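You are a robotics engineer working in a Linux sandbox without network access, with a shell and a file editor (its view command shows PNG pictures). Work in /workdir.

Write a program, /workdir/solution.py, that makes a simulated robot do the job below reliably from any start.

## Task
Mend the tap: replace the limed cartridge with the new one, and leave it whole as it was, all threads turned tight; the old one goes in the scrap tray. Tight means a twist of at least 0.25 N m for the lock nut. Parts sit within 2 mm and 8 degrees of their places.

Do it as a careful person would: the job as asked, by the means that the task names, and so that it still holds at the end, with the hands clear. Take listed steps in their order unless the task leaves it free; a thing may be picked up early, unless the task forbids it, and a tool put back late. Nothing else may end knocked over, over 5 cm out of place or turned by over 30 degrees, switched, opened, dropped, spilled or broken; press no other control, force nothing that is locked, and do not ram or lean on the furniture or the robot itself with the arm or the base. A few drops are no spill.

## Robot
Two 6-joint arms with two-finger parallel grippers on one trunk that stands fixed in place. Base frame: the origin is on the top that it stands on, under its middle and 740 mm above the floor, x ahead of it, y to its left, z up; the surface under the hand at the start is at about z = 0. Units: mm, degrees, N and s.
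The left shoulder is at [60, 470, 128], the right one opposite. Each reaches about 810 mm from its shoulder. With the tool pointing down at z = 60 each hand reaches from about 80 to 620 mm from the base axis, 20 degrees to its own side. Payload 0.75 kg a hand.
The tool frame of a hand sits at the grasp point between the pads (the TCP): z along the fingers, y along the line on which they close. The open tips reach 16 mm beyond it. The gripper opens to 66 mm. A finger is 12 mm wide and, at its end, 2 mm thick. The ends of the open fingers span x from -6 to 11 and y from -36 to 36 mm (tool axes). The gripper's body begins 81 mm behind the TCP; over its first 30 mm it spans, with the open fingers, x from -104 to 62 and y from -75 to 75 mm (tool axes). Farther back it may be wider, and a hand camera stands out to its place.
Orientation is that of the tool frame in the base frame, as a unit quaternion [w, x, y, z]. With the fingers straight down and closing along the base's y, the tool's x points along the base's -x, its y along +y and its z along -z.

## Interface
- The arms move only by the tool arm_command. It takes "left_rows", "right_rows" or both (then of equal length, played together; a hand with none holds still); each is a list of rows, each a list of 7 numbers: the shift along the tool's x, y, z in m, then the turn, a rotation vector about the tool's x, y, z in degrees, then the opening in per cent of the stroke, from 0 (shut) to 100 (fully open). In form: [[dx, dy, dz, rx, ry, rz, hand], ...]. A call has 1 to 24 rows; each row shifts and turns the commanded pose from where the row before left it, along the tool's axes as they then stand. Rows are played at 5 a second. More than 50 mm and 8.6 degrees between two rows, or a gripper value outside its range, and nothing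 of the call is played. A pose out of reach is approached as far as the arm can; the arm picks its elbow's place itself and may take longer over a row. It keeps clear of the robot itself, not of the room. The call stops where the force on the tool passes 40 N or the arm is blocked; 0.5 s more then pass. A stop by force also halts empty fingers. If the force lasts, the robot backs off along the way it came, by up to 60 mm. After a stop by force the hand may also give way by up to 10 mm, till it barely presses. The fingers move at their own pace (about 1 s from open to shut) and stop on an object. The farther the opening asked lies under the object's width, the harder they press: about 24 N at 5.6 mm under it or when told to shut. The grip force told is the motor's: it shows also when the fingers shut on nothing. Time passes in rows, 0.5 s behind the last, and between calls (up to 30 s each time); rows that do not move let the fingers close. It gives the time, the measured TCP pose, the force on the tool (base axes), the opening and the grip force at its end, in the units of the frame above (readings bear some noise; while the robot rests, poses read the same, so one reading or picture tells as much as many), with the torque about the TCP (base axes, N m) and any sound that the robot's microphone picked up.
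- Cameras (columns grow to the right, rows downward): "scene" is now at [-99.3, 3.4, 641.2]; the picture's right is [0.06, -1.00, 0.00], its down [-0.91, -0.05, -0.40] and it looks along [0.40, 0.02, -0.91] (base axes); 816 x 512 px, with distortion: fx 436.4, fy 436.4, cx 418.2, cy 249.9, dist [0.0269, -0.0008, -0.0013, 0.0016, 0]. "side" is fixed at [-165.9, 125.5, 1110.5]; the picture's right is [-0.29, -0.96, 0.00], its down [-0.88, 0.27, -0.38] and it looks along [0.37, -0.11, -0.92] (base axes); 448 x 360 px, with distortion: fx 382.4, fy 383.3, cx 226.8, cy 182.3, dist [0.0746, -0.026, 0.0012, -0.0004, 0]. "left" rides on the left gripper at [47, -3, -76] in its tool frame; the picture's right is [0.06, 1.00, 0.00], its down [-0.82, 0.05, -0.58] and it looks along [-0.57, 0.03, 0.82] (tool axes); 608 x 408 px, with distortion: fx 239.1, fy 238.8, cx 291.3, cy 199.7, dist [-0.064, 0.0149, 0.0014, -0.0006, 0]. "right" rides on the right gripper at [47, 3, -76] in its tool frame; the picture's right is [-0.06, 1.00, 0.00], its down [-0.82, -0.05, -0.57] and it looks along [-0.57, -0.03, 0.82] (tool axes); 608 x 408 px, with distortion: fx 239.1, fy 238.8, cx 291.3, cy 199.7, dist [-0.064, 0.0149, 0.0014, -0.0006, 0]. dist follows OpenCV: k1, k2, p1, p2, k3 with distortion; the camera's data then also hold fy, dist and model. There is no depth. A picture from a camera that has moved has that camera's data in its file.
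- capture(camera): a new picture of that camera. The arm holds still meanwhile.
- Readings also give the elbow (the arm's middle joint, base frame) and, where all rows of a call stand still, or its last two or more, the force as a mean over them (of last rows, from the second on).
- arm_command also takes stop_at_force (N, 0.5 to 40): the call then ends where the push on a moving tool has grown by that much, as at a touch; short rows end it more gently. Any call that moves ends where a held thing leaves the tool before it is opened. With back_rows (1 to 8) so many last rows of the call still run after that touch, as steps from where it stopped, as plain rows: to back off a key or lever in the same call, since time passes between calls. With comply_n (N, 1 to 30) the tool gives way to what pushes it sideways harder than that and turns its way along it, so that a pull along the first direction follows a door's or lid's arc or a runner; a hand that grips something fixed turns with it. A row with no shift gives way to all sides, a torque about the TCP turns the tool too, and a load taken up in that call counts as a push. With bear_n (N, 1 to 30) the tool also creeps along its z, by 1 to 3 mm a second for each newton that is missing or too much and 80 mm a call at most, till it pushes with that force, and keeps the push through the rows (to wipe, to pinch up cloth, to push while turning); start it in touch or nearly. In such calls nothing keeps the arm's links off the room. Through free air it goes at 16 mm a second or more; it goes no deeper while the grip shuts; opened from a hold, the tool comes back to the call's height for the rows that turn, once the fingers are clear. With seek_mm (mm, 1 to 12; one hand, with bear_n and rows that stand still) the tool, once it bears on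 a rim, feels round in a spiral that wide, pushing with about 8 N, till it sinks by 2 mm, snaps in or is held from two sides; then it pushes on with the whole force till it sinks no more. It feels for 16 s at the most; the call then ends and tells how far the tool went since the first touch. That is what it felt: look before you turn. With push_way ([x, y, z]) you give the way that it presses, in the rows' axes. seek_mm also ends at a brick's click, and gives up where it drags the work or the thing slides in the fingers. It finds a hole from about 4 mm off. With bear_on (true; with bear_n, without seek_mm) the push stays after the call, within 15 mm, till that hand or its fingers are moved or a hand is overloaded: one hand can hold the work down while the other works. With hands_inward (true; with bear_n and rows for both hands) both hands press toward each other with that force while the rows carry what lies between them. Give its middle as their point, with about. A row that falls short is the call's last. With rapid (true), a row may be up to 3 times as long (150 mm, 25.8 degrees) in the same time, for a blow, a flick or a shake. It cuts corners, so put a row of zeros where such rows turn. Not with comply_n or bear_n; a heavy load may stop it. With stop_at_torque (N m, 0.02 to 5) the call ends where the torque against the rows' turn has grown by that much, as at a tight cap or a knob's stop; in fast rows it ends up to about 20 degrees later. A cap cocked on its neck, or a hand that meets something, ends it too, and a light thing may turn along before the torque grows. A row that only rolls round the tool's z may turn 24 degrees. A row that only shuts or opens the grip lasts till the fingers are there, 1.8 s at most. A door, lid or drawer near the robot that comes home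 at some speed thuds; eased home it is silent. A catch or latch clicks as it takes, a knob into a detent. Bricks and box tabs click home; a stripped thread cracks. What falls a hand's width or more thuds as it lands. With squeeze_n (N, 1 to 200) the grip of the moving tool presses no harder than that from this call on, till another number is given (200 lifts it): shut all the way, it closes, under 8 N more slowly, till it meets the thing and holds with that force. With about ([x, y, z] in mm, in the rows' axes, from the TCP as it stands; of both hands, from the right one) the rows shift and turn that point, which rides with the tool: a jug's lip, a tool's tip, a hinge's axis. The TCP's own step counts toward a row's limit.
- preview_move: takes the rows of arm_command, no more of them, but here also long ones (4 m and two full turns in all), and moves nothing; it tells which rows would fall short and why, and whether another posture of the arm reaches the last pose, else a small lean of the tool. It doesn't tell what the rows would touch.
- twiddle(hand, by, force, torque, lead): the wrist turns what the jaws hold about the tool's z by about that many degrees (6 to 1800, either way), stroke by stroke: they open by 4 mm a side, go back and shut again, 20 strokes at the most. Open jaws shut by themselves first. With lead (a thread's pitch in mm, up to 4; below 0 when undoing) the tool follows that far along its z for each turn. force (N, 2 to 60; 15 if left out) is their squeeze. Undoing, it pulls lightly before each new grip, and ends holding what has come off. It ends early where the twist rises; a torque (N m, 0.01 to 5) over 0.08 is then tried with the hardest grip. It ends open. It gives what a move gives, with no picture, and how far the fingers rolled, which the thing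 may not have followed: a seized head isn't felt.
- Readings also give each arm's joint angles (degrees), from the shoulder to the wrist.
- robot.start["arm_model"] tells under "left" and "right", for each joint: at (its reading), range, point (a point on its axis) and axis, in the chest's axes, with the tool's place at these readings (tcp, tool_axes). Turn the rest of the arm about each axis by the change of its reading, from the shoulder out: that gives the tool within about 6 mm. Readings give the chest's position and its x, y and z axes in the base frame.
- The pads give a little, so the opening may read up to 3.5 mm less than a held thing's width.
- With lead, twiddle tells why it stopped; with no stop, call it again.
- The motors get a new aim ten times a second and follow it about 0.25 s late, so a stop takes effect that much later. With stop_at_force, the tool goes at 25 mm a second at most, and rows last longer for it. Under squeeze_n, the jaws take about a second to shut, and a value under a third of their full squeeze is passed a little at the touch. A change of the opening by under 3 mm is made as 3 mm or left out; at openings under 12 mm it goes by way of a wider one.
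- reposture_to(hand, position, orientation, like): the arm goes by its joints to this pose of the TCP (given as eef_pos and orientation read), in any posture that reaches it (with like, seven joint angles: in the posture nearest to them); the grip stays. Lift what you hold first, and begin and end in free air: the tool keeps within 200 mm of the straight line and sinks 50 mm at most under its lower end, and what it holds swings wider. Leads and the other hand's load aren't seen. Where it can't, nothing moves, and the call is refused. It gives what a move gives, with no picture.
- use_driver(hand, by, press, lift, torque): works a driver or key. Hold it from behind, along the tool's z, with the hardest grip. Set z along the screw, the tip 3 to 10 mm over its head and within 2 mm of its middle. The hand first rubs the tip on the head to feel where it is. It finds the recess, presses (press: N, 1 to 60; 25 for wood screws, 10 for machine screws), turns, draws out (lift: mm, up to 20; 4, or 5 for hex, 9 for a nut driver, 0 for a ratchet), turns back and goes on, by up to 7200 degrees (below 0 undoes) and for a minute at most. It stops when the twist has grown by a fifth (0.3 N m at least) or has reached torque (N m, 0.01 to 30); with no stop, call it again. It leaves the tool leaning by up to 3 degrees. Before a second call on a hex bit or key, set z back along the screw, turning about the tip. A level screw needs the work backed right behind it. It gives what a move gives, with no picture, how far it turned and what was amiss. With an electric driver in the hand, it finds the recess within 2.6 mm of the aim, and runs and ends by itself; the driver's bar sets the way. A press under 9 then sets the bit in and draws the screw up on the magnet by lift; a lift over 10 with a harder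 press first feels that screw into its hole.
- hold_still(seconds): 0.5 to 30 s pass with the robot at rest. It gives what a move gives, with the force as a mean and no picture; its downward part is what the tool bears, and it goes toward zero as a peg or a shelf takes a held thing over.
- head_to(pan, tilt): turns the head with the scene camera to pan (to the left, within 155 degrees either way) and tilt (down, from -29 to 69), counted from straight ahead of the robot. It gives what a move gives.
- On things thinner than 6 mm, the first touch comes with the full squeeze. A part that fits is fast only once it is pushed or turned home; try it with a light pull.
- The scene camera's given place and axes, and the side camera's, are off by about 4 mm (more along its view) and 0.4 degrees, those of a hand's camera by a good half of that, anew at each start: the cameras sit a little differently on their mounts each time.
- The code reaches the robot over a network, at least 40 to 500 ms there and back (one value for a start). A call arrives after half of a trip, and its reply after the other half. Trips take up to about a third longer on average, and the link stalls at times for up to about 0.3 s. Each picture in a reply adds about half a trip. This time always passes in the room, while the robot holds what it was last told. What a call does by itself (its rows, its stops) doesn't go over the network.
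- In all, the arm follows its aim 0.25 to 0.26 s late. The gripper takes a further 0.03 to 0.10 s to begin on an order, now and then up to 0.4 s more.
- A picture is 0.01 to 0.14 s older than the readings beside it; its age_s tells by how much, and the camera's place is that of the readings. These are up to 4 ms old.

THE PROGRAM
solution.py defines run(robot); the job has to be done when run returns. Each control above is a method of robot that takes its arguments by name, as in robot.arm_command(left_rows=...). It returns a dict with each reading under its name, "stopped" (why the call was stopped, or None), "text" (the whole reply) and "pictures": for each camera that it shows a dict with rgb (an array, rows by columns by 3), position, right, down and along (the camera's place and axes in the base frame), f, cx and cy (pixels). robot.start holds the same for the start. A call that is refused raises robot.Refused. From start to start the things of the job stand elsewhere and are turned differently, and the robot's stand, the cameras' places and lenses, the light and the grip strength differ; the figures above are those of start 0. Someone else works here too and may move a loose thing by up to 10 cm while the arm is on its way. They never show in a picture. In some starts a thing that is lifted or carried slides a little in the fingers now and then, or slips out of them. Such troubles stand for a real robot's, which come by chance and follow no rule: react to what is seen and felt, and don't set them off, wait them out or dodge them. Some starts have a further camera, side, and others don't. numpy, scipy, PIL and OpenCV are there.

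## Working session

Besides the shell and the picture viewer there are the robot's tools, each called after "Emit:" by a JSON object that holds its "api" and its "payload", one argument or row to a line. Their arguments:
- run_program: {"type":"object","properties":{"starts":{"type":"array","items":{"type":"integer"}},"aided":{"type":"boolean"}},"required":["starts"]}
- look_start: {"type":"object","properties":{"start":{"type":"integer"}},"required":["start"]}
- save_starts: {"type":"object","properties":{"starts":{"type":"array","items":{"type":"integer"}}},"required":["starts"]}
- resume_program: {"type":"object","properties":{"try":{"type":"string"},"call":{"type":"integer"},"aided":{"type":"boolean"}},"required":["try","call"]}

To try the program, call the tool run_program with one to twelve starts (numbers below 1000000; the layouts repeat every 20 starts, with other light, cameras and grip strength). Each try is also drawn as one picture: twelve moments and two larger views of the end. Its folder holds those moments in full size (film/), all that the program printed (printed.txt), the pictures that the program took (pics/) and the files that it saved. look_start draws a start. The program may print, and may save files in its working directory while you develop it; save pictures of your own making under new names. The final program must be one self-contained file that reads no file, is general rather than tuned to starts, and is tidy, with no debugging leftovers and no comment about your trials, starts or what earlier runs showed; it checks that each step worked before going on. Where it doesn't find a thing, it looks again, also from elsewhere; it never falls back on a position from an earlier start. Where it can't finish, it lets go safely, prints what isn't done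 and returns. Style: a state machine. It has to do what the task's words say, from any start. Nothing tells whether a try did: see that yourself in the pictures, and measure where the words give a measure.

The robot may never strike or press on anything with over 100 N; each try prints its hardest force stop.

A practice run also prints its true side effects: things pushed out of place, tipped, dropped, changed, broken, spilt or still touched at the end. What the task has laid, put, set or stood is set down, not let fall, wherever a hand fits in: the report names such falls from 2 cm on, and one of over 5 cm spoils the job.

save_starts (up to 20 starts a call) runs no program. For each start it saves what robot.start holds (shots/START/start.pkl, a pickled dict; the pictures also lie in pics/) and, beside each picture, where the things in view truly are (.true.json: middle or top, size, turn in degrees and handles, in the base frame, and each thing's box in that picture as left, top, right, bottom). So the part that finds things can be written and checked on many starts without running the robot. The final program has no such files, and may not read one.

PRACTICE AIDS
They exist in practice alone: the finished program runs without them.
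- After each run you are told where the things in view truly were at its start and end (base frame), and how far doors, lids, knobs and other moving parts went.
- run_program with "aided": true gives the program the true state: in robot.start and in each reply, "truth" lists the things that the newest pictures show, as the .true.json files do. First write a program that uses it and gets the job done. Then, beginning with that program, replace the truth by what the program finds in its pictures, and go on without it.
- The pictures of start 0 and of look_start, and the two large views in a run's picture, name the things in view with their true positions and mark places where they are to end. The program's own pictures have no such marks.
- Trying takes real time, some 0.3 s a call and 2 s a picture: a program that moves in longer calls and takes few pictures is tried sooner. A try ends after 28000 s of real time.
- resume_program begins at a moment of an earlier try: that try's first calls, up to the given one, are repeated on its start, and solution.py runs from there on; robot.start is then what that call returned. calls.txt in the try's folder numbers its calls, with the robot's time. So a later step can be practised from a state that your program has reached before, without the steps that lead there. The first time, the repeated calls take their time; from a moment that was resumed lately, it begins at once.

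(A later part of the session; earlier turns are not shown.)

```bash
cd /workdir && cat src/d_parts.py
```

```text
# ---------------------------------------------------------------- the parts and how they look

QUARTER_TURN = ((0, 42, 40), (0, 42, -50))
LEAN_OVER = ((0, 42, 0), (0, 42, -50))
# The wrist swings the lever's handle under its hub; standing on the handle's end, it then turns on in the fingers.
LEVER_FLIP = ((0, 105, 40), (0, 105, -70), (0, 80, -70), (21, 64, -50), (36, 45, -30), (45, 24, -10), (45, 24, -36))


def pads_at(x, z, lean, turn=0.0):
    """The tool's pose in a part's frame, from the place of the middle between its pads."""
    return pointing_down([x, 0, z], 180 + turn, lean) @ frame(-PADS)


@dataclass(eq=False)
class Form:
    """A part as it rests one way up. Its frame is under its middle; upright and in place, it lies as the tap's does."""

    name: str
    radius: float
    height: float
    grip: float              # height of the TCP over its foot when it is held
    width: float             # what the gripper reads then
    shape: tuple = None      # its outer wall, and the circles of its bore from the top down, as (radius, height)
    cap: tuple = None        # the wall of a narrower cap on top, which has a square stem between the dots
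    dots: tuple = None       # distance and height of its red and blue dot; the red one is towards y
    pieces: list = None      # if it has neither shape nor dots: the corners of its convex pieces
    handle: float = 0.0      # how far along x a handle or stem stands out
    tipped: int = 0          # how far it has tipped over
    swing: tuple = ()        # the way of the pads, as (x, z, lean), that turns it back,
    becomes: int = 0         # and which of the part's forms it has then
    edge: int = 0            # if it stands on its edge: the side of y that its foot faces, and that the pads swing to

    def grasp(self, turn=0.0, lean=0.0):
        """The tool's pose in the part's frame, with the part in the middle of the pads."""
        return pads_at(0, self.grip - PADS[2], lean, turn)

    def station(self, x, z, lean):
        """The tool's pose in the part's frame at a station of its swing."""
        if self.edge:
            return frame([0, self.edge * x, z], rot([self.edge * lean, 0, 0])) @ pads_at(0, 0, 0)
        return pads_at(x, z, lean)

    def righting(self):
        """The tool's poses from taking a fallen part to standing it down again."""
        (_, _, first), (x, _, last) = self.swing[0], self.swing[-1]
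        return [self.grasp(0, first), *itertools.starmap(self.station, self.swing), self.station(x, 22, last)]

    def footprint(self):
        handle = [[x, y, 15.0] for x in np.linspace(0, self.handle, 7) for y in (-9, 9)]
        return np.vstack([circle(self.radius, 0.0, 12), handle])


class Part:
    """A part of the tap: where it is, and in which of its forms. The first of them is the upright one."""

    def __init__(self, seat, catch, *forms, place="tap"):
        self.forms, self.form = forms, forms[0]
        self.seat = seat      # height of its foot when it is in place
        self.catch = catch    # height of its foot where it may catch on the way there
        self.place = place    # tap, loose on the tap, hand, table or tray
        self.pose = None      # in the base frame, when it is not in a hand
        self.held = None      # in the tool frame, when it is

    def __getattr__(self, name):
        return getattr(self.form, name)


def lathed(wall):
    return np.vstack([circle(radius, height, 32) for radius, height in wall])


def on_its_side(name, width, middle, *walls):
    """The form of a turned part that lies on its first wall, with that height of it over the frame's origin."""
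    radius = max(walls[0])[0]
    pose = frame(radius * UP, rot([0, -90, 0])) @ frame(-middle * UP)
    return Form(name, radius, 2 * radius, radius + 11, width, pieces=[apply(pose, lathed(wall)) for wall in walls],
                handle=middle - walls[-1][-1][1], tipped=90, swing=QUARTER_TURN)


def on_its_edge(name, radius, thickness, pieces, side, handle=0.0, dip=0.0):
    """The form of a disc that stands on its rim with its foot to that side of y, and a handle's end on the table."""
    pose = frame(radius * UP, rot([0, -dip, 0]) @ rot([90 * side, 0, 0])) @ frame(-thickness / 2 * UP)
    return Form(name, radius, 2 * radius, radius + 14, thickness, pieces=[apply(pose, piece) for piece in pieces],
                handle=handle, tipped=90, swing=LEAN_OVER, edge=side)


def cup_forms(name, radius, height, grip, width, wall, bore, hollow):
    """The forms of a part that is open below; hollow is its bore as seen from there."""
    overturned = [(r, height - z) for r, z in wall], hollow
    return (Form(name, radius, height, grip, width, (wall, bore)), on_its_side(name, width, height / 2, wall),
            Form(name, radius, height, height / 2 + 11, width, overturned, tipped=180, swing=QUARTER_TURN, becomes=1))


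def cartridge_forms(name, grip):
    body, cap, stem = [(17.5, 4.5), (17.5, 40.5), (16.5, 41.5)], [(12.05, 41.5), (12.05, 61.55)], [(5, 61.55), (5, 80)]
    return (Form(name, 17.5, 80, grip, 22.6, (body, []), cap, dots=(16, 61.55)),
            on_its_side(name, 34, 23, body, cap, stem))


def lever_forms(name):
    hub = lathed([(22, 0), (22, 20), (19, 23), (10, 26)])
    handle = [[x, y, z + up] for x, half, z in ((-20, 8.5, 17), (-89, 9.5, 28)) for y in (-half, half) for up in (0, 5)]
    overturned = frame(26 * UP, rot([0, -184, 0]))
    pieces = [apply(overturned, hub), apply(overturned, handle)]
    return (Form(name, 22, 33, 20.5, 43, dots=(9.88, 26.5), handle=-90),
            Form(name, 22, 28, 25, 43, pieces=pieces, handle=90, tipped=180, swing=LEVER_FLIP),
            *(on_its_edge(name, 22, 26, [hub, handle], side, -90, 8) for side in (1, -1)))


def ring_forms(name):
    wall, bore = [(17.25, 0), (17.25, 8.7)], [(12.6, 8.7), (12.6, 0)]
    return Form(name, 17.5, 9, 19.5, 34, (wall, bore)), on_its_edge(name, 17.25, 8.7, [lathed(wall)], 1)


def tap_parts():
    """Lever, dome cover, lock nut, pressure ring, limed cartridge and new cartridge."""
    dome = ([(26.85, 0), (26.5, 28.4), (25.6, 31.3), (24.8, 33.8), (23.3, 35.7)],
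            [(12.9, 39.2), (12.9, 32.3), (24.75, 0)], [(24.75, 39), (12.9, 6.7)])
    nut = [(23.7, 0), (23.7, 29), (22.7, 30)], [(12.66, 30), (20.85, 0)], [(20.85, 30), (12.66, 4)]
    return [Part(115.7, 133, *lever_forms("lever")),
            Part(76.4, 108, *cup_forms("dome cover", 27, 39, 31, 53, *dome)),
            Part(78, 90, *cup_forms("lock nut", 24, 30, 24, 47, *nut)),
            Part(95, 114.6, *ring_forms("pressure ring")),
            Part(54, 87, *cartridge_forms("limed cartridge", 65)),
            Part(54, 87, *cartridge_forms("new cartridge", 64), place="table")]


def flat_grid(centre, half, pitch):
    """Points of a level square round the centre; x goes with the columns and y with the rows."""
    span = np.arange(-half, half + pitch / 2, pitch)
    x, y = np.meshgrid(span, span)
    return np.stack([x, y, 0 * x], -1) + centre


DOT_RADIUS = 2.15
STEM_HALF = 4.2


def tinted_spots(view, camera, grid, shiny=False):
    """For red and for blue: that tint on a level grid, and its dot-sized blobs as (strength, row, column).

    On a matt face the tint is weighed against the light there; on a shiny one, dark and bright are only reflections.
    """
    pixels = view.project(grid, camera)
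    red, green, blue = (sample(part, pixels) + 4 for part in (view.red, view.green, view.blue))
    tints = np.array([red - np.maximum(green, blue), blue - np.maximum(red, green)])
    tints /= 3 * np.median(view.grey) if shiny else red + green + blue
    size, spots = DOT_RADIUS / norm(grid[0, 1] - grid[0, 0]), []
    for tint in np.maximum(tints, 0) * view.inside(pixels, 1):
        blob = blurred(tint, 0.5 * size) - blurred(tint, 1.3 * size)
        peaks = np.argwhere((blob == cv2.dilate(blob, np.ones((9, 9)))) & (blob > 0.025))
        spots.append([(blob[r, c], r, c) for r, c in peaks])
    return tints, spots


def find_dots(view, camera, part, reach):
    """The pixels of a part's red and blue dot, near the frame's origin; None if they are not there."""
    def paired(red, blue):
        if abs(norm(red - blue) / apart - 1) > 0.2:
            return False
        from_blue = norm(grid - blue, axis=2) / DOT_RADIUS
        face = (norm(grid - (red + blue) / 2, axis=2) < 0.65 * apart) & (from_blue > 1.5)
        plain, bluest = np.percentile(tints[1][face], [40, 96])
        return bluest - plain < 0.5 * (tints[1][from_blue < 0.6].mean() - plain)

    apart, level = part.dots
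    grid = flat_grid(level * UP, reach + apart / 2 + 2 * DOT_RADIUS, max(0.25, reach / 200))
    tints, (reds, blues) = tinted_spots(view, camera, grid, shiny=part.cap is None)
    pairs = [(min(a[0], b[0]) + 0.2 * (a[0] + b[0]), a, b) for a in reds for b in blues
             if paired(grid[a[1:]], grid[b[1:]])]
    if not pairs:
        return None
    found = []
    for tint, (_, r, c) in zip(tints, max(pairs)[1:]):
        middle = grid[r, c]
        for _ in range(3):
            near = norm(grid - middle, axis=2) < 1.35 * DOT_RADIUS
            top = np.percentile(tint[near], 85)
            weight = np.clip(tint - 0.35 * top, 0, 0.3 * top) * near
            middle = (grid * weight[..., None]).sum((0, 1)) / (weight.sum() + 1e-9)
        found.append(view.project(middle, camera))
    return np.array(found)


def turned_outline(wall, bore, eye, count):
    """Points on the outline of a turned shape, their tangents, and which of them the eye sees."""
    radial = circle(1.0, 0.0, count)
    r, z = np.array(wall, float).T
    k = ((r - (radial @ eye)[:, None]) / (eye[2] - z)).argmax(1)
    points, seen = [radial * r[k, None] + UP * z[k, None]], [np.ones(count, bool)]
    for i, (radius, height) in enumerate(bore):
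        points.append(circle(radius, height, count))
        seen.append(np.ones(count, bool))
        for opening, level in bore[:i]:
            passing = points[-1] + (eye - points[-1]) * (level - height) / (eye[2] - height)
            seen[-1] &= norm(passing[:, :2], axis=1) < opening - 0.5
    return np.vstack(points), np.tile(np.cross(radial, UP), (len(points), 1)), np.concatenate(seen)


def behind(points, eye, half, low, high, order=2):
    """Which points a post on the axis hides from the eye; it is round, or square with an infinite order."""
    share = np.maximum(np.linspace(low, high, 6)[:, None] - points[:, 2], 0) / (eye[2] - points[:, 2])
    return (norm((points + (eye - points) * share[..., None])[..., :2], order, axis=-1) < half).any(0)


def silhouette(pieces, eye):
    """Points round each of some convex pieces, their tangents, and which of them lie on the outline of the whole."""
    def flat(points):
        return (points[:, :2] + (points - eye)[:, :2] * points[:, 2:] / (eye[2] - points[:, 2:])).astype(np.float32)

    hulls = [piece[cv2.convexHull(flat(piece), returnPoints=False)[:, 0]] for piece in pieces]
    outlines = []
    for hull in hulls:
        ring = np.vstack([hull, hull[:1]])
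        way = np.r_[0, np.cumsum(norm(np.diff(flat(ring), axis=0), axis=1))]
        before, after = (np.transpose([np.interp(np.arange(1, way[-1] - 1, 3) + by, way, values) for values in ring.T])
                         for by in (-0.5, 0.5))
        points, others = (before + after) / 2, [flat(other) for other in hulls if other is not hull]
        seen = [all(cv2.pointPolygonTest(other, point.tolist(), True) < -0.5 for other in others) for point in flat(points)]
        outlines.append((points, after - before, seen))
    return map(np.concatenate, zip(*outlines))


def outline(part, eye, count=60, with_dots=True):
    """Points on a part's outline (its frame), their tangents, and which of them the eye sees."""
    if part.pieces:
        return silhouette(part.pieces, eye)
    points, tangents, seen = turned_outline(*part.shape, eye, count)
    if part.cap is None:
        return points, tangents, seen
    (radius, low), (_, high) = part.cap
    pieces = [(points, tangents, ~behind(points, eye, radius + 0.7, low, high)),
              turned_outline(part.cap, [], eye, count)]
    for side in (1, -1) if with_dots else ():
        dot, along, whole = turned_outline([(DOT_RADIUS, high)], [], eye, 12)
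        pieces.append((dot + [0, side * part.dots[0] / 2, 0], along, whole))
    points, tangents, seen = map(np.concatenate, zip(*pieces))
    return points, tangents, seen & ~behind(points, eye, STEM_HALF + 0.7, high, part.height, np.inf)


def contrast(view, pixels, across, sigma):
    """How sharply the colour changes across the outline at these pixels."""
    du, dv = view.slopes(sigma)
    flat = pixels.reshape(-1, pixels.shape[-2], 2).astype(np.float32)
    du, dv = (cv2.remap(part, flat, None, cv2.INTER_LINEAR).reshape(*pixels.shape[:-1], 3) for part in (du, dv))
    return norm(du * across[..., :1] + dv * across[..., 1:], axis=-1)


def box_of_shifts(reach, pitch):
    """All shifts within reach along the three axes."""
    spans = [pitch * np.arange(-(far // pitch), far // pitch + 1) for far in reach]
    return np.stack(np.meshgrid(*spans), -1).reshape(-1, 3)


def outline_scores(view, camera, part, pose, shifts):
    """How well a part's outline lies on edges, for each shift from that pose."""
    local = inv(pose) @ camera
    points, tangents, seen = outline(part, local[:3, 3], 40, with_dots=False)
    pixels, across = across_outline(view, local, points[seen] + shifts[:, None], tangents[seen])
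    before, sharp, after = (contrast(view, pixels + by * across, across, 1.0) for by in (-2.5, 0.0, 2.5))
    shown = view.shows(pixels)
    ridges = shown * np.maximum(0, sharp - 0.4 * (before + after)) / (sharp + 0.25)
    return ridges.sum(1) / np.maximum(shown.sum(1), 0.75 * seen.sum())


def fit_outline(view, camera, part, pose, leeway):
    """Draw a part's pose to its edges in the picture; leeway is how far each of its six values may be off.

    Returns the pose and the share of the outline that lies on edges.
    """
    change = np.zeros(6)
    for reach in (4.0, 2.5, 1.5):
        local = inv(pose @ nudge(change)) @ camera
        points, tangents, seen = outline(part, local[:3, 3])
        start, across = across_outline(view, local, points, tangents)
        seen &= view.shows(start)
        steps = np.arange(-reach - 0.25, reach + 0.3, 0.25)
        sharp = contrast(view, start[:, None] + steps[None, :, None] * across[:, None], across[:, None], 0.8)
        sharp = gaussian_filter1d(sharp, 1.5, axis=1)
        peaks = (sharp[:, 1:-1] > sharp[:, :-2]) & (sharp[:, 1:-1] >= sharp[:, 2:]) & (sharp[:, 1:-1] > 0.12)
        k = (peaks * np.sqrt(sharp[:, 1:-1]) * (1.5 - (steps[1:-1] / reach) ** 2)).argmax(1) + 1
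        good = peaks.any(1) & seen
        weight = np.minimum(1.0, sharp[np.arange(len(k)), k] / 0.8)[:, None]
        edges = points[good], (start + steps[k, None] * across)[good], (across * weight)[good]
        change = least_squares(
            lambda x: np.r_[tempered(edge_errors(view, inv(pose @ nudge(x)) @ camera, edges), 0.5), x / leeway], change).x
    pose = pose @ nudge(change)
    return pose, np.sum(np.abs(edge_errors(view, inv(pose) @ camera, edges)) < 0.7) / max(1, seen.sum())


def looks_like(view, camera, part, pose):
    """Whether the top of a thing at that pose has the part's colour; overturned, a hollow shows dark."""
    def seen(image, points, share):
        return np.percentile(sample(image, view.project(points, inv(pose) @ camera)), share)

    if part.pieces:
        face = circle(4 if part.edge else 8, part.height - 4)
    else:
        radius, height = part.cap[0] if part.cap else part.shape[1][0]
        face = circle(radius + (3 if part.cap else 1.5 if part.tipped else 2.3), height)
    if view.shows(view.project(face, inv(pose) @ camera)).mean() < 0.3:
        return False
    vivid, brass = seen(view.vividness, face, 65) > 0.1, seen(view.blueness, face, 50) < -0.22
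    table = seen(view.grey, circle(part.radius + 12, 0), 70)
    light = seen(view.grey, face, 70) / table
    if part.tipped == 180 and part.name != "lock nut":
        hollow = lathed([(r, 26) for r in (1, 2, 3)] if part.pieces else [(r, part.height) for r in (16, 18, 20, 22)])
        return not (brass or vivid) and seen(view.grey, hollow, 30) < 0.7 * table
    return {"lock nut": brass, "pressure ring": light < 0.6 and not brass, "new cartridge": vivid,
            "limed cartridge": not vivid and (bool(part.cap) or (light > 1.1 and not brass))}.get(part.name, not brass)


def sight_dots(view, camera, part, guess, reach, doubt):
    """A part's pose from its dots; their distance tells its height, where the guess may be off by doubt."""
    apart, level = part.dots
    local = inv(guess) @ camera
    pixels = find_dots(view, local, part, reach)
    if pixels is None:
        return None
    red, blue = view.on_level(pixels, level, local)
    depth = local[2, 3] - level
    blur = 0.3 * depth / norm(pixels[0] - pixels[1])
    higher = depth * (1 - apart / norm(red - blue))
    if abs(higher) > 3.5 * math.hypot(doubt, blur):
        return None
    red, blue = view.on_level(pixels, level + higher * doubt ** 2 / (doubt ** 2 + blur ** 2), local)
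    return guess @ turned((red + blue) / 2 - level * UP, heading(red - blue) - 90)


def sight_round(view, camera, part, guess, reach, doubt, tilts=(0,)):
    """A round part's pose from its outline; tilts about its y are tried, and refined if there are several."""
    shifts = box_of_shifts((reach, reach, min(4, 1.5 * doubt) * (reach < 50)), max(0.7, min(1.6, reach / 7)))
    best = 0.0, guess
    for tilt in tilts:
        pose = guess @ frame(part.grip * UP, rot([0, tilt, 0])) @ frame(-part.grip * UP)
        scores = outline_scores(view, camera, part, pose, shifts)
        if scores.max() > best[0]:
            best = scores.max(), pose @ frame(shifts[scores.argmax()])
    leeway = np.array([3, 3, doubt, 0.5, 2.0 if len(tilts) > 1 else 0.3, 0.1])
    pose, share = fit_outline(view, camera, part, best[1], leeway)
    return pose if best[0] > 0.24 and share > 0.45 else None


def cartridge_guesses(view, camera, part, reach, doubt):
    """Scored poses of a cartridge near the frame's origin, each from one dot and the outline round it."""
    apart, level = part.dots
    grid = flat_grid(level * UP, reach + apart, max(0.25, reach / 200))
    dots = {side: [(spot[0], grid[spot[1:]]) for spot in sorted(same)[-3:]]
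            for side, same in zip((1, -1), tinted_spots(view, camera, grid)[1])}
    leans = [lean for lean in box_of_shifts((19, 19, 0), 6.2) if norm(lean) < 21]
    for side, lean in itertools.product(dots, leans):
        for strength, dot in dots[side]:
            pose = frame(dot, rot(lean)) @ frame(-level * UP)
            ray = (camera[:3, 3] - dot) @ rot(lean)
            nearer = box_of_shifts((0, 0, 1.3 * doubt), 0.035 * ray[2])[:, 2:] * ray / ray[2]
            inwards = np.tile(circle(apart / 2, 0.0, 48), (len(nearer), 1))
            shifts = inwards + np.repeat(nearer, 48, 0)
            opposite = view.on_level(view.project(apply(pose, shifts + inwards + level * UP), camera), level, camera)
            paired = np.any([norm(opposite - other, axis=1) < 2 for _, other in dots[-side]], axis=0)
            scores = outline_scores(view, camera, part, pose, shifts) + 0.12 * paired
            k = scores.argmax()
            score = scores[k] + min(0.2, strength) - 0.002 * norm(lean)
            yield score, pose @ turned(shifts[k], heading(side * inwards[k]) + 90)


def sight_cartridge(view, camera, part, guess, reach, doubt):
    """A cartridge's pose. Its foot is narrow, so it may lean, and its stem may hide one of the dots."""
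    local, best = inv(guess) @ camera, (0.0, None)
    guesses = sorted(cartridge_guesses(view, local, part, reach, doubt), key=lambda entry: -entry[0])
    for _, pose in guesses[:8]:
        pose, share = fit_outline(view, local, part, pose, np.array([4, 4, doubt, 3, 3, 8]))
        score = outline_scores(view, local, part, pose, np.zeros((1, 3)))[0] + share - 0.004 * tilt_of(pose)
        near = norm(apply(pose, part.grip * UP)[:2]) < 1.4 * reach
        if score > best[0] and near and looks_like(view, local, part, pose):
            best = score, guess @ pose
    return best[1] if best[0] > 0.9 else None


def fallen_guesses(view, camera, part, reach):
    """Scored poses of a fallen part near the frame's origin, one for each way that it may be turned."""
    level, half = part.radius, 2 * math.ceil(max(abs(part.handle), part.radius) / 2 + 8)
    grid = flat_grid(level * UP, 2 * math.ceil(reach / 2) + half, 2)
    pixels = view.project(grid, camera)
    colours = np.sqrt(cv2.remap(view.rgb, pixels.astype(np.float32), None, cv2.INTER_LINEAR) + 4)
    along_y, along_x = np.gradient(blurred(colours, 0.6), axis=(0, 1))
    edges = ((along_x + 1j * along_y) ** 2).sum(2)
    edges *= view.shows(pixels) / (np.abs(edges) + 0.15)
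    for yaw in range(0, 360, 6):
        pose = turned((0, 0, 0), yaw)
        points, tangents, seen = silhouette(part.pieces, apply(inv(pose), camera[:3, 3]))
        start, end = (view.on_level(view.project(apply(pose, ends[seen]), camera), level, camera)
                      for ends in (points, points + tangents))
        template = np.zeros((half + 1, half + 1), complex)
        columns, rows = np.clip(np.round((start[:, :2] + half) / 2).astype(int), 0, half).T
        np.add.at(template, (rows, columns), -np.exp(-2j * np.arctan2(*(end - start).T[1::-1])) / seen.sum())
        scores = fftconvolve(edges, template[::-1, ::-1], "valid").real
        row, column = np.unravel_index(scores.argmax(), scores.shape)
        yield scores.max(), shifted(pose, grid[row + half // 2, column + half // 2] - level * UP)


def sight_fallen(view, camera, part, guess, reach, doubt):
    """The pose of a part that lies on its side or on its back, turned any way."""
    def likeliest(centre, within):
        guesses = sorted(fallen_guesses(view, shifted(local, -centre), part, within), key=lambda entry: -entry[0])
        return [(score, shifted(pose, centre)) for score, pose in guesses if looks_like(view, local, part, shifted(pose, centre))][:4]

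    local, best = inv(guess) @ camera, (0.0, None)
    guesses = likeliest(np.zeros(3), reach)
    if guesses and reach > 20:
        guesses = likeliest(guesses[0][1][:3, 3], 14)
    for score, pose in guesses:
        if score > min(0.46, 0.2 + reach / 150):
            pose, share = fit_outline(view, local, part, pose, np.array([4, 4, doubt + 1, 0.3, 2, 8]))
            if share > 0.55 and share + score > best[0]:
                best = share + score, guess @ pose
                sight_fallen.info = round(float(score), 2), round(float(share), 2)
    return best[1]


def stood_up(part, pose):
    """The pose of a part that is turned upright about its grip."""
    return turned(apply(pose, part.grip * UP) - part.grip * UP, yaw_of(pose))


def sight(view, camera, part, guess, reach, doubt):
    """The pose of a resting part near the guess, in the frame that the camera's pose is given in; or None."""
    method = sight_fallen if part.pieces else sight_cartridge if part.cap else sight_dots if part.dots else sight_round
    pose = method(view, camera, part, stood_up(part, guess), reach, doubt)
    return pose if pose is None or tilt_of(pose) > 6 else stood_up(part, pose)


def identify(view, forms, guess, doubt):
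    """Which of a part's forms rests round about the guess, and its pose; or None twice. The lever's dots settle it."""
    found = [(0.0, None, None)]
    for form in forms:
        pose = sight(view, view.pose, form, guess, 60 if form.pieces else 110, doubt)
        if pose is not None and form.dots and not form.cap:
            return form, pose
        if pose is not None and looks_like(view, view.pose, form, pose):
            score = outline_scores(view, view.pose, form, pose, np.zeros((1, 3)))[0]
            found.append((score + 0.1 * (form.tipped == 180 and not form.pieces), form, pose))
    return max(found, key=lambda entry: entry[0])[1:]


def agree(form, pose, other, doubt):
    """Whether two sightings of a part show it at the same place, and turned the same way."""
    return norm(apply(pose - other, form.height / 2 * UP)[:2]) < 4 + doubt and turn_between(pose, other) < 20
```

```bash
cd /workdir && cat src/e_table.py
```

```text
# ---------------------------------------------------------------- the table

TRAY_HALF = (79.0, 69.0)
TRAY_RIM = 30.0
TRAY_FLOOR = 4.0
LEAFLET_HALF = 210.0


def box_distance(points, half):
    """Distance in plan from a box round the origin; negative inside."""
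    excess = np.abs(points[..., :2]) - half
    return norm(np.maximum(excess, 0), axis=-1) + np.minimum(excess.max(-1), 0)


def best_box(evidence, grid, half, weigh, yaws):
    """The pose of the box whose template fits the evidence best, and its score."""
    pitch = grid[0, 1, 0] - grid[0, 0, 0]
    patch = flat_grid(np.zeros(3), pitch * math.ceil((norm(half) + 20) / pitch), pitch)
    best = -np.inf, None
    for yaw in yaws:
        template = weigh(box_distance(patch @ rot([0, 0, yaw]), half)).astype(np.float32)
        score = cv2.filter2D(evidence.astype(np.float32), -1, template / template[template > 0].sum(),
                             borderType=cv2.BORDER_CONSTANT)
        if score.max() > best[0]:
            best = score.max(), frame(grid.reshape(-1, 3)[score.argmax()] * [1, 1, 0], rot([0, 0, yaw]))
    return best[1], best[0]


def find_tap(view):
    """The tap's pose, from its blue plate; its spout is on the robot's side."""
    grid = flat_grid(np.array([280.0, 0.0, PLATE_TOP]), 450, 3)
    pixels = view.project(grid)
    blue = (sample(view.blueness, pixels) > 0.15) & view.shows(pixels)
    tap, score = best_box(blue, grid, PLATE_HALF, lambda d: (np.abs(d + 9) < 8) - 0.7 * (np.abs(d - 8) < 6),
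                          range(-40, 41, 5))
    tracked = track_plate(view, inv(tap) @ view.pose, 2) if score > 0.4 else None
    if tracked is None:
        return None
    change = least_squares(
        lambda x: edge_errors(view, inv(tap @ nudge([x[0], x[1], 0, 0, 0, x[2]])) @ view.pose, tracked[0]),
        np.zeros(3), loss="soft_l1").x
    return tap @ nudge([change[0], change[1], 0, 0, 0, change[2]])


def find_leaflet(view, tap):
    """The pose of the leaflet's foot, a straight step from table to white paper behind the tap."""
    light = np.log(blurred(view.grey, 0.8) + 10)
    back, along = np.meshgrid(np.arange(50, 330, 2.0), np.arange(-400, 401, 5.0), indexing="ij")
    best = 0.05, None
    for yaw in np.arange(-40, 40.5, 1.0):
        turned = tap @ frame(axes=rot([0, 0, yaw]))
        pixels = view.project(apply(turned, np.stack([back, along, 0 * back], -1)))
        level = sample(light, pixels)
        front = np.maximum(np.roll(level, 4, 0), np.roll(level, 12, 0))
        step = np.clip(np.roll(level, -4, 0) - front, -0.1, 0.15) * view.shows(pixels)
        step = np.minimum(step, np.clip(np.roll(level, -3, 0) - np.roll(level, 1, 0), -0.1, 0.15))
        score = cv2.blur(step, (int(2 * LEAFLET_HALF / 5), 3), borderType=cv2.BORDER_CONSTANT)[12:-4]
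        if score.max() > best[0]:
            k = score.argmax()
            best = score.max(), turned @ frame([back[12:-4].flat[k], along[12:-4].flat[k], 0])
    return best[1]


def find_tray(view, centre, reach):
    """The red tray's pose, from as much of it as the picture shows."""
    grid = flat_grid(np.array([*centre[:2], TRAY_RIM - 4]), reach + 110, 3)
    pixels = view.project(grid)
    red = np.where(sample(view.redness, pixels) > 0.15, 1.0, -1.0) * view.shows(pixels)
    tray, score = best_box(red, grid, TRAY_HALF, lambda d: np.clip(-d / 3, -1, 1) * (d < 18), range(-90, 90, 6))
    return tray if score > 0.15 else None


def something_in(view, tray):
    """Whether a thing of a cartridge's size hides the red of the tray's floor."""
    grid = flat_grid(15 * UP, max(TRAY_HALF), 2)
    pixels = view.project(apply(tray, grid))
    pale = (sample(view.redness, pixels) < 0.22) & view.shows(pixels) & (box_distance(grid, TRAY_HALF) < -16)
    return cv2.morphologyEx(pale.astype(np.uint8), cv2.MORPH_OPEN, np.ones((7, 7))).sum() > 150


def find_blue_cartridge(view, table):
    """The place of the new cartridge, by its vivid blue."""
    grid = flat_grid(table.tap[:3, 3] + 10 * UP, 380, 2)
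    pixels = view.project(grid)
    vivid = np.clip(sample(view.vividness, pixels) - 0.1, 0, 0.25) * sample(view.blue, pixels)
    score = blurred(vivid * view.shows(pixels), 5) * (table.gap(grid - 2 * UP) > 3)
    if score.max() < 0.04 * np.median(view.grey):
        return None
    return grid.reshape(-1, 3)[score.argmax()] * [1, 1, 0]


class Table:
    """What stands on the table, and where there is room."""

    def __init__(self, tap, leaflet, tray, parts, shoulders):
        self.tap, self.leaflet, self.tray, self.parts = tap, leaflet, tray, parts
        self.shoulders = shoulders
        self.litter = []

    def blocks(self, without):
        """The things as boxes: pose, half sides, rounding, height, and how far they lean back for each mm of it."""
        top = max([91.0] + [part.seat + part.height for part in self.parts if part.place == "tap"])
        yield self.tap, PLATE_HALF, 0, 11, 0
        yield self.tap, (0, 0), 28, top, 0
        yield self.tap @ frame([-57, 0, 0]), (52, 0), 11, 72, 0
        yield self.leaflet @ frame([100, 0, 0]), (100, LEAFLET_HALF + 8), 0, 270, 0.5
        yield frame(), (0, 0), 52, 75, 0
        yield frame(), (0, 0), 34, 700, 0
        for shoulder in self.shoulders:
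            yield frame(shoulder * [1, 1, 0]), (0, 0), 100, 130, 0
        for place in self.litter:
            yield frame(place), (0, 0), 25, 40, 0
        if without != "tray":
            yield self.tray, np.subtract(TRAY_HALF, 10), 10, TRAY_RIM, 0
        for part in self.parts:
            if part is not without and part.place == "table":
                yield levelled(part.pose), (0, 0), part.radius + 18 * bool(part.cap), part.height, 0
                if part.handle:
                    yield part.pose @ frame([part.handle / 2, 0, 0]), (abs(part.handle) / 2, 9), 0, part.height, 0

    def gap(self, points, without=None):
        """How far each point is from the nearest thing."""
        gaps = []
        for pose, half, rounding, height, lean in self.blocks(without):
            local = apply(inv(at_height(pose, 0)), points)
            local[..., 0] -= lean * local[..., 2]
            gaps.append(np.maximum(box_distance(local, half) - rounding, local[..., 2] - height))
        return np.min(gaps, axis=0)

    def is_near(self, places):
        """Which places are on the part of the table that the work is done on; what stands beyond it is not known."""
        local = apply(inv(self.tap), places)
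        return (norm(local[..., :2], axis=-1) < 400) & (local[..., 0] < 230)

    def is_free_for(self, part, form, pose):
        """Whether a part in that form could be there, and is not another thing mistaken for it."""
        spine = apply(at_height(pose, 15), np.linspace([0, 0, 0], [form.handle, 0, 0], 4))
        return self.is_near(spine[0]) and self.gap(spine, part).min() > -8

    def hide_known(self, view, without):
        """Mark in a picture what shows the things that are known."""
        pixels = np.stack(np.meshgrid(np.arange(0, view.width, 2), np.arange(0, view.height, 2)), -1)
        foot, eye = view.on_level(pixels, 0.0, view.pose), view.pose[:3, 3]
        gap = np.min([self.gap(foot + (eye - foot) * z / eye[2], without) for z in (3, 16, 30, 50, 70, 90, 115)], axis=0)
        view.free &= cv2.resize((gap > 3).reshape(pixels.shape[:2]).astype(np.uint8), view.free.shape[::-1])

    def new_things(self, before, view, without):
        """Places where a picture shows a thing that is not known, and that the one before did not; the clearest first."""
        self.hide_known(view, without)
        old, new = (norm(np.dstack(each.slopes(0.8)), axis=2) for each in (before, view))
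        fresh = np.clip(new - cv2.dilate(old, np.ones((3, 3))) - 0.15, 0, 0.5) * cv2.erode(view.free, np.ones((5, 5)))
        grid = flat_grid(self.tap[:3, 3] + 15 * UP, 400, 2)
        score = blurred(sample(fresh, view.project(grid)) * view.shows(view.project(grid)), 6) * self.is_near(grid)
        peaks = (score == cv2.dilate(score, np.ones((35, 35)))) & (score > 0.015)
        return grid[peaks][np.argsort(-score[peaks])[:6]]

    def room_for_hand(self, pose, opening, without=None):
        return self.gap(apply(pose, hand_points(opening)), without).min()

    def free_spot(self, part, grips, turns=(0,)):
        """Where to stand a part so that each (hand, tool pose on the part) gets at it; turns are from the tap's."""
        spots = flat_grid(self.tap[:3, 3] * [0.5, 1, 0] + [120, 0, 0], 360, 12).reshape(-1, 3)
        cost = norm(spots - self.tap[:3, 3], axis=1)
        for hand in (grips[0][0], grips[-1][0]):
            reach = norm((spots - hand.arm.shoulder)[:, :2], axis=1)
            cost += 1.5 * np.maximum(0, reach - 430) + 3 * np.maximum(0, 270 - reach) + 1e4 * (reach > 590)
        before_leaflet = -apply(inv(self.leaflet), spots)[:, 0]
        cost += 2 * np.maximum(0, 220 - norm(spots, axis=1)) + np.maximum(0, 110 - before_leaflet)
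        cost += np.maximum(0, 150 - spots[:, 0])
        keep = (cost < 1e4) & (spots[:, 0] > 60) & self.is_near(spots) & (self.gap(spots, part) > part.radius)
        spots, cost = spots[keep], cost[keep]
        ways = [turned((0, 0, 0), yaw_of(self.tap) + turn) for turn in turns]
        hands = np.vstack([apply(grip, hand_points(part.width + 18)) for _, grip in grips])
        around, room = (np.array([self.gap(apply(way, points) + spots[:, None], part).min(1) for way in ways])
                        for points in (part.footprint(), hands))
        room = np.minimum(around - 6, room)
        cost = cost + 5 * np.maximum(0, 32 - room) + 3 * np.maximum(0, 55 - around) + 0.1 * np.abs(turns)[:, None]
        for way, k in np.argwhere(room > 8)[np.argsort(cost[room > 8])]:
            pose = shifted(ways[way], spots[k])
            if all(hand.reaches(pose @ grip) for hand, grip in grips):
                return pose
        raise Trouble(f"there is no room for the {part.name}")
```

```bash
cd /workdir && sed -n 1,380p src/f_job.py
```

```text
# ---------------------------------------------------------------- the job

SURVEY_VIEWS = ((0, 200, 0, 0), (-45, 188, 50, -15), (-90, 188, 0, 0), (-135, 188, 50, -15),
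                (-180, 212, -20, 5), (-180, 185, 0, 0))     # yaw, height, step back and lean of the hand
TURNS = (0, 30, -30, 60, -60, 90, -90, 135, -135, 180)
WRIST_SWING = 150.0     # the wrist rolls from this far on one side to as far on the other
THREAD_START = 82.0     # height of the nut's foot where its thread begins to take
THREAD_LENGTH = 700.0   # the nut turns by more than this before it is tight
TIGHT = 0.42            # N m beyond the wrist's friction
TIGHT_AT_LEAST = 0.32   # accepted where the fingers slip on the nut before that
SLIDE = 22.0            # how far a part can slide down in the fingers and still be held
RETRIES = 8


def calibrate(hand, sightings, tap):
    """Fit the hand's joint offsets and camera mount to (view, plate's edges, lever's dots).

    Returns the worst view's error in pixels, the offsets, the mount and the tap's pose.
    """
    def softened(pixels):
        return pixels / (1 + np.abs(pixels) / 0.6) ** 0.5

    def fitted(x):
        return x[:6], CAMERA_MOUNT[hand.side] @ nudge(x[6:12]), tap @ turned([*x[12:14], 0], x[14])

    def cameras(x):
        offsets, mount, pose = fitted(x)
        return [inv(pose) @ hand.arm.pose(view.q + offsets) @ mount for view, _, _ in sightings]

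    def errors(x):
        dots = x[15:].reshape(2, 3)
        terms = [x[:6] / 2, 2 * hand.mount_errors(x[6:12]), x[12:14] / 6, x[14:15] / 0.7, (dots - usual).ravel() / 4]
        for camera, (view, edges, pixels) in zip(cameras(x), sightings):
            terms.append(softened(edge_errors(view, camera, edges)))
            if pixels is not None:
                terms.append(softened(3 * (view.project(dots, camera) - pixels).ravel()))
        return np.concatenate(terms)

    usual = np.array([[0, 5, 142.2], [0, -5, 142.2]])
    change = inv(CAMERA_MOUNT[hand.side]) @ hand.mount
    x = least_squares(errors, np.r_[np.zeros(6), change[:3, 3], rotvec(change[:3, :3]), np.zeros(3), usual.ravel()]).x
    worst = max(np.abs(edge_errors(view, camera, edges)).mean() for camera, (view, edges, _) in zip(cameras(x), sightings))
    return worst, *fitted(x)


class Job:
    """The state machine. Each state is a method that does one step, checks it and returns the next state."""

    def __init__(self, robot):
        self.robot = robot
        self.hands = [Hand(robot, "left"), Hand(robot, "right")]
        self.worker, self.helper = self.hands
        self.hand = self.worker
        self.parts = tap_parts()
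        self.lever, self.dome, self.nut, self.ring, self.old, self.new = self.parts
        covers = self.parts[:4]
        self.plan = ([(part, "table") for part in covers] + [(self.old, "tray"), (self.new, "tap")]
                     + [(part, "tap") for part in reversed(covers)])
        self.table = self.axis = None
        self.scene = View(robot.start["pictures"]["scene"])
        self.threaded = True
        self.wound = 0.0      # how far the nut has been screwed on
        self.relays = 0       # how often the limed cartridge has been left for the other hand
        self.failures = 0

    @property
    def part(self):
        return self.plan[0][0]

    @property
    def other_hand(self):
        return self.helper if self.hand is self.worker else self.worker

    def run(self):
        state = self.look_round
        while state is not None:
            try:
                state = state()
            except (Trouble, self.robot.Refused) as trouble:
                self.failures += 1
                print(f"Setback: {trouble}.")
                if state == self.give_up:
                    return
                if isinstance(trouble, Slip):
                    state = self.after_slip
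                else:
                    state = self.recover if self.failures <= RETRIES else self.give_up

    # ------------------------------------------------------------ finding the bearings

    def look_round(self):
        """Find the tap, the leaflet, the tray and the new cartridge with the head's camera."""
        for pan, tilt in ((0, 60), (25, 55), (-25, 55), (0, 45), (0, 68), (None, None)):
            view = self.scene
            tap = find_tap(view)
            leaflet = None if tap is None else find_leaflet(view, tap)
            tray = find_tray(view, [250, 0], 400)
            if leaflet is not None and tray is not None:
                self.table = Table(tap, leaflet, tray, self.parts[:5], [hand.arm.shoulder for hand in self.hands])
                place = find_blue_cartridge(view, self.table)
                if place is not None:
                    self.new.pose, self.table.parts = frame(place), self.parts
                    self.worker, self.helper = sorted(self.hands, key=lambda h: norm(h.arm.shoulder - tap[:3, 3]))
                    self.hand = self.worker
                    return self.survey
            if pan is not None:
                self.robot.head_to(pan=pan, tilt=tilt)
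                self.scene = self.overview()
        raise Trouble("the tap, the tray or the new cartridge is not to be seen")

    def stand_aside(self, hand):
        side = np.sign(hand.arm.shoulder[1])
        goal = pointing_down(at_height(frame(hand.arm.shoulder), 290)[:3, 3] + [250, 0, 0], -45 * side)
        if norm(hand.position - goal[:3, 3]) > 80:
            hand.travel(goal)

    def overview(self):
        """A picture from the head's camera, with the hands out of its way."""
        for hand in self.hands:
            self.stand_aside(hand)
        return View(self.robot.capture(camera="scene")["pictures"]["scene"])

    def survey(self):
        """Look at the tap from several sides, to learn where the working hand truly is."""
        hand, table = self.worker, self.table
        self.scene = self.overview()
        for each in self.hands:
            each.find_mount()
        tap, sightings, hand.offsets = table.tap, [], np.zeros(6)
        for yaw, z, back, lean in SURVEY_VIEWS:
            goal = tap @ pointing_down(z * UP - back * unit(yaw), yaw, lean)
            if hand.joints_leaning(goal) is None:
                continue
            hand.travel(goal)
            view = hand.look()
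            tracked = track_plate(view, inv(tap) @ view.pose, 24 if len(sightings) > 1 else 44)
            if tracked is not None:
                edges, camera = tracked
                sightings.append((view, edges, find_dots(view, shifted(camera, -self.lever.seat * UP), self.lever, 10)))
                error, hand.offsets, hand.mount, tap = calibrate(hand, sightings, table.tap)
        if len(sightings) < 4:
            raise Trouble("the hand's camera does not find the tap")
        if error > 1.0 and len(sightings) > 4:
            fits = [calibrate(hand, some, table.tap) for some in itertools.combinations(sightings, len(sightings) - 1)]
            error, hand.offsets, hand.mount, tap = min(fits, key=lambda fit: fit[0])
        if error > 1.2 + 0.4 * self.failures:
            raise Trouble("the views of the tap do not agree")
        correction = tap @ inv(table.tap)
        table.tap, table.leaflet, table.tray = tap, correction @ table.leaflet, correction @ table.tray
        self.new.pose = correction @ self.new.pose
        self.axis, hand.doubt = tap, 2.5
        return self.choose

    def seated(self, part):
        return self.axis @ frame(part.seat * UP)

    def sight_on_tap(self, part, foot):
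        """Look from just above at a part whose foot should be at that height on the tap."""
        hand = self.worker
        goal = self.table.tap @ pointing_down(max(foot + part.height + 24, 150) * UP, 180)
        hand.rise(goal[2, 3])
        hand.move(goal, goal, step=15)
        view = hand.look()
        return sight_dots(view, view.pose, part, self.axis @ frame(foot * UP), 4, 2.5)

    def find_axis(self, cartridge):
        """The dots of the cartridge in the tap show the axis, and the hand's true height. Returns whether it is home."""
        pose = self.sight_on_tap(cartridge, cartridge.seat)
        known = cartridge.place == "tap"
        if pose is None or norm((pose - self.axis)[:2, 3]) > 7 or abs(pose[2, 3] - cartridge.seat) > 3 + 4 * known:
            return False
        if known:
            self.worker.correct_height(0.8 * (cartridge.seat - pose[2, 3]))
        self.axis = turned(pose[:3, 3] * [1, 1, 0], yaw_of(self.table.tap))
        return abs(wrap(yaw_of(pose) - yaw_of(self.axis))) < 7

    # ------------------------------------------------------------ choosing what comes next

    def choose(self):
        """The next state follows from where the part in turn is and where it has to go."""
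        if not self.plan:
            return self.finish
        part, goal = self.plan[0]
        if part.place == goal:
            print(f"The {part.name} is {'in' if goal == 'tray' else 'on'} the {goal}.")
            self.plan.pop(0)
            self.failures = 0
            self.change_hands(self.worker)
            return self.choose
        if part.place == "hand":
            ready = self.hand is self.worker and not part.tipped
            return self.scrap if goal == "tray" else self.fit if goal == "tap" and ready else self.park
        if part.place == "table":
            return self.fetch
        self.change_hands(self.worker)
        return self.unscrew if part is self.nut and self.threaded else self.pull

    def recover(self):
        """Get the hand into free air."""
        if self.axis is None:
            return self.look_round
        hand = self.hand
        if hand.load is None:
            hand.grip(max(hand.opening, hand.width + 14))
        hand.rise()
        place = self.part.place if self.plan else None
        in_doubt = place == "table" or (place == "loose on the tap" and self.failures == RETRIES - 3)
        return self.search_table if in_doubt else self.choose

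    def after_slip(self):
        """A cartridge may still hang by its stem; else the part has come down below the hand."""
        hand = self.hand
        part, hand.load = hand.load, None
        hand.grip(0)
        if part.cap and abs(hand.width - 2 * STEM_HALF) < 4:
            part.place, part.held[2, 3] = "hand", part.height + 4
            hand.load, hand.clasp = part, hand.width
            return self.recover
        part.place, part.pose = "table", at_height(levelled(hand.pose @ part.held), 0)
        place = part.pose[:3, 3]
        hand.grip(max(hand.width + 14, part.width + 6))
        hand.rise(max(hand.position[2] + 10, TRAVEL + 15))
        return self.search_tap if norm(place - self.axis[:3, 3]) < 25 else self.search_table

    def search_tap(self):
        """A round part falls back round the stem. The lever or a cartridge may be down, caught higher up, or off."""
        hand, part = self.hand, self.part
        poses, part.form = [self.axis @ frame((THREAD_START + 4 if part is self.nut else part.seat) * UP)], part.forms[0]
        if part.dots:
            hand.grip(STROKE)
            hand.travel(self.table.tap @ pointing_down((TRAVEL + 15) * UP, 180))
            view = hand.look()
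            poses = [sight_dots(view, view.pose, part, poses[0], 4, 3),
                     sight(view, view.pose, part, self.axis @ frame((part.catch - 4) * UP), 25 if part.cap else 5, 4)]
        for pose in poses:
            if pose is not None and norm((pose - self.axis)[:2, 3]) < 7 and tilt_of(pose) < 35:
                part.place, part.pose = "loose on the tap", pose
                return self.choose
        return self.search_table

    def search_table(self):
        """See where on the table a part has come to rest, and which way up. The limed one may be in the tray."""
        part = self.part
        if part is self.old and self.in_tray():
            part.place = "tray"
        else:
            self.locate(part)
        return self.choose

    def finish(self):
        for hand in self.hands:
            self.stand_aside(hand)
        print("The tap is mended.")

    def give_up(self):
        """Stand what is held on the table, clear the hands away and tell what is left."""
        left = ", ".join(f"{part.name} to the {goal}" for part, goal in self.plan)
        print(f"Not done: {left}.")
        hand = self.hand
        try:
            if hand.load is not None and hand.width >= 3:
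                self.set_down(self.table.free_spot(hand.load, [(hand, inv(hand.load.held))]))
        finally:
            hand.load = None
            hand.grip(STROKE)
        for hand in self.hands:
            self.stand_aside(hand)

    # ------------------------------------------------------------ taking parts

    def close_on(self, part, pose):
        """Shut the fingers on the part at that pose, and check that they have it."""
        hand = self.hand
        hand.grip(0)
        if abs(hand.width - part.width) > 3:
            raise Trouble(f"the fingers missed the {part.name}")
        part.held = inv(hand.pose) @ pose
        part.held[1, 3], hand.clasp = 0.0, hand.width

    def reach_round(self, part, goal):
        """Bring the open fingers round a part on the tap."""
        hand = self.hand
        hand.grip(part.width + 18)
        if norm((hand.position - goal[:3, 3])[:2]) > 30:
            hand.travel(goal)
        if hand.position[2] > goal[2, 3] + 20:
            hand.move(at_height(goal, max(goal[2, 3] + 35, 150)), step=15)
            clear = hand.feel(shifted(goal, 6 * UP))
        else:
            clear = not hand.move(goal)
        if not (clear and hand.lower(goal[:3, 3])):
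            raise Trouble(f"the fingers ran into the {part.name}")

    def pull(self):
        """Lift a loose part off the tap."""
        hand, part = self.hand, self.part
        if part is self.ring and self.old.place == "tap":
            self.find_axis(self.old)
        pose = self.seated(part) if part.pose is None else part.pose
        self.reach_round(part, pose @ part.grasp())
        self.close_on(part, pose)
        hand.load = part
        clear = shifted(hand.pose, (part.catch - pose[2, 3] + 8) * UP)
        if not hand.feel(clear, force=16, step=5):
            hand.load = None
            self.threaded |= part is self.nut
            raise Trouble(f"the {part.name} does not come off")
        if part is self.ring and self.came_along(self.old, hand.pose @ part.held @ inv(pose)):
            hand.bear(3, 36)
            hand.load, part.form.grip = None, part.grip + 1.5
            raise Trouble("the cartridge came up with the ring")
        part.place, part.pose = "hand", None
        hand.rise()
        return self.choose

    def came_along(self, cartridge, lift):
        """Whether the cartridge's dots are seen where they would be if it had been lifted too."""
        view = self.hand.look()
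        guess = lift @ self.seated(cartridge)
        pose = sight_dots(view, view.pose, cartridge, guess, 4, 4)
        return pose is not None and norm((pose - guess)[:3, 3]) < 6 and turn_between(pose, guess) < 20

    def wrist_at(self, angle, z):
        """The pose on the tap's axis at that height, with the wrist's roll at that angle."""
        hand = self.hand
        goal = self.axis @ pointing_down(z * UP, -90)
        sense = np.sign(hand.arm.axes[5, 2])
        return goal @ frame(axes=rot([0, 0, -sense * (angle - hand.joints_for(goal)[5])]))

    def regrip_nut(self, angle, foot):
        """Open, roll the wrist to that angle and take the nut again."""
        hand, nut = self.hand, self.nut
        goal = self.wrist_at(angle, foot + nut.grip)
        if hand.position[2] < goal[2, 3] + 20:
            hand.grip(nut.width + 18)
            hand.roll(-np.sign(hand.arm.axes[5, 2]) * (angle - hand.q[5]), 23)
        self.reach_round(nut, goal)
        self.close_on(nut, self.axis @ frame(foot * UP))

    def unscrew(self):
        """Turn the lock nut off its thread in strokes of the wrist."""
        hand, nut = self.hand, self.nut
        self.find_axis(self.new if self.new.place == "tap" else self.old)
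        for stroke in range(5):
            self.regrip_nut(WRIST_SWING * -np.sign(hand.arm.axes[5, 2]), min(nut.seat + stroke, THREAD_START))
            if stroke == 0:
                hand.roll(-40, 4)
            hand.roll(-2 * WRIST_SWING + 40 * (stroke == 0), 16)
        hand.grip(nut.width + 18)
        nut.pose, self.threaded = self.axis @ frame(THREAD_START * UP), False
        return self.pull

    def hover(self, place, yaw, aside=-26):
        """Bring the hand's camera over or beside a place. Returns the picture, or None if there is no way to."""
        hand = self.hand
        hand.grip(STROKE)
        ways = itertools.product((-26, 0, 40, 90), TURNS)
        for back, turn in sorted(ways, key=lambda way: 2 * abs(way[0] - aside) + abs(way[1])):
            q = hand.joints_leaning(pointing_down([*place[:2], TRAVEL], yaw + turn) @ frame([back, 0, 0]))
            if q is None or abs(q[5]) > ROLL_LIMIT:
                continue
            goal = hand.arm.pose(q + hand.offsets)
            _, down, ahead = apply(inv(goal @ hand.mount), place)
            if abs(down) < 0.66 * ahead and self.table.room_for_hand(goal, STROKE) > 12:
                try:
                    hand.travel(goal)
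                except Trouble:
                    return None
                return hand.look()
        return None

    def likely_places(self, part):
        """Where a part was last, where the head's camera sees something new, and where the tap may hide it."""
        yield part.pose[:3, 3]
        yield from self.table.new_things(self.scene, self.overview(), part)
        yield from apply(self.table.tap, circle(80, 0, 5))

    def locate(self, part):
```

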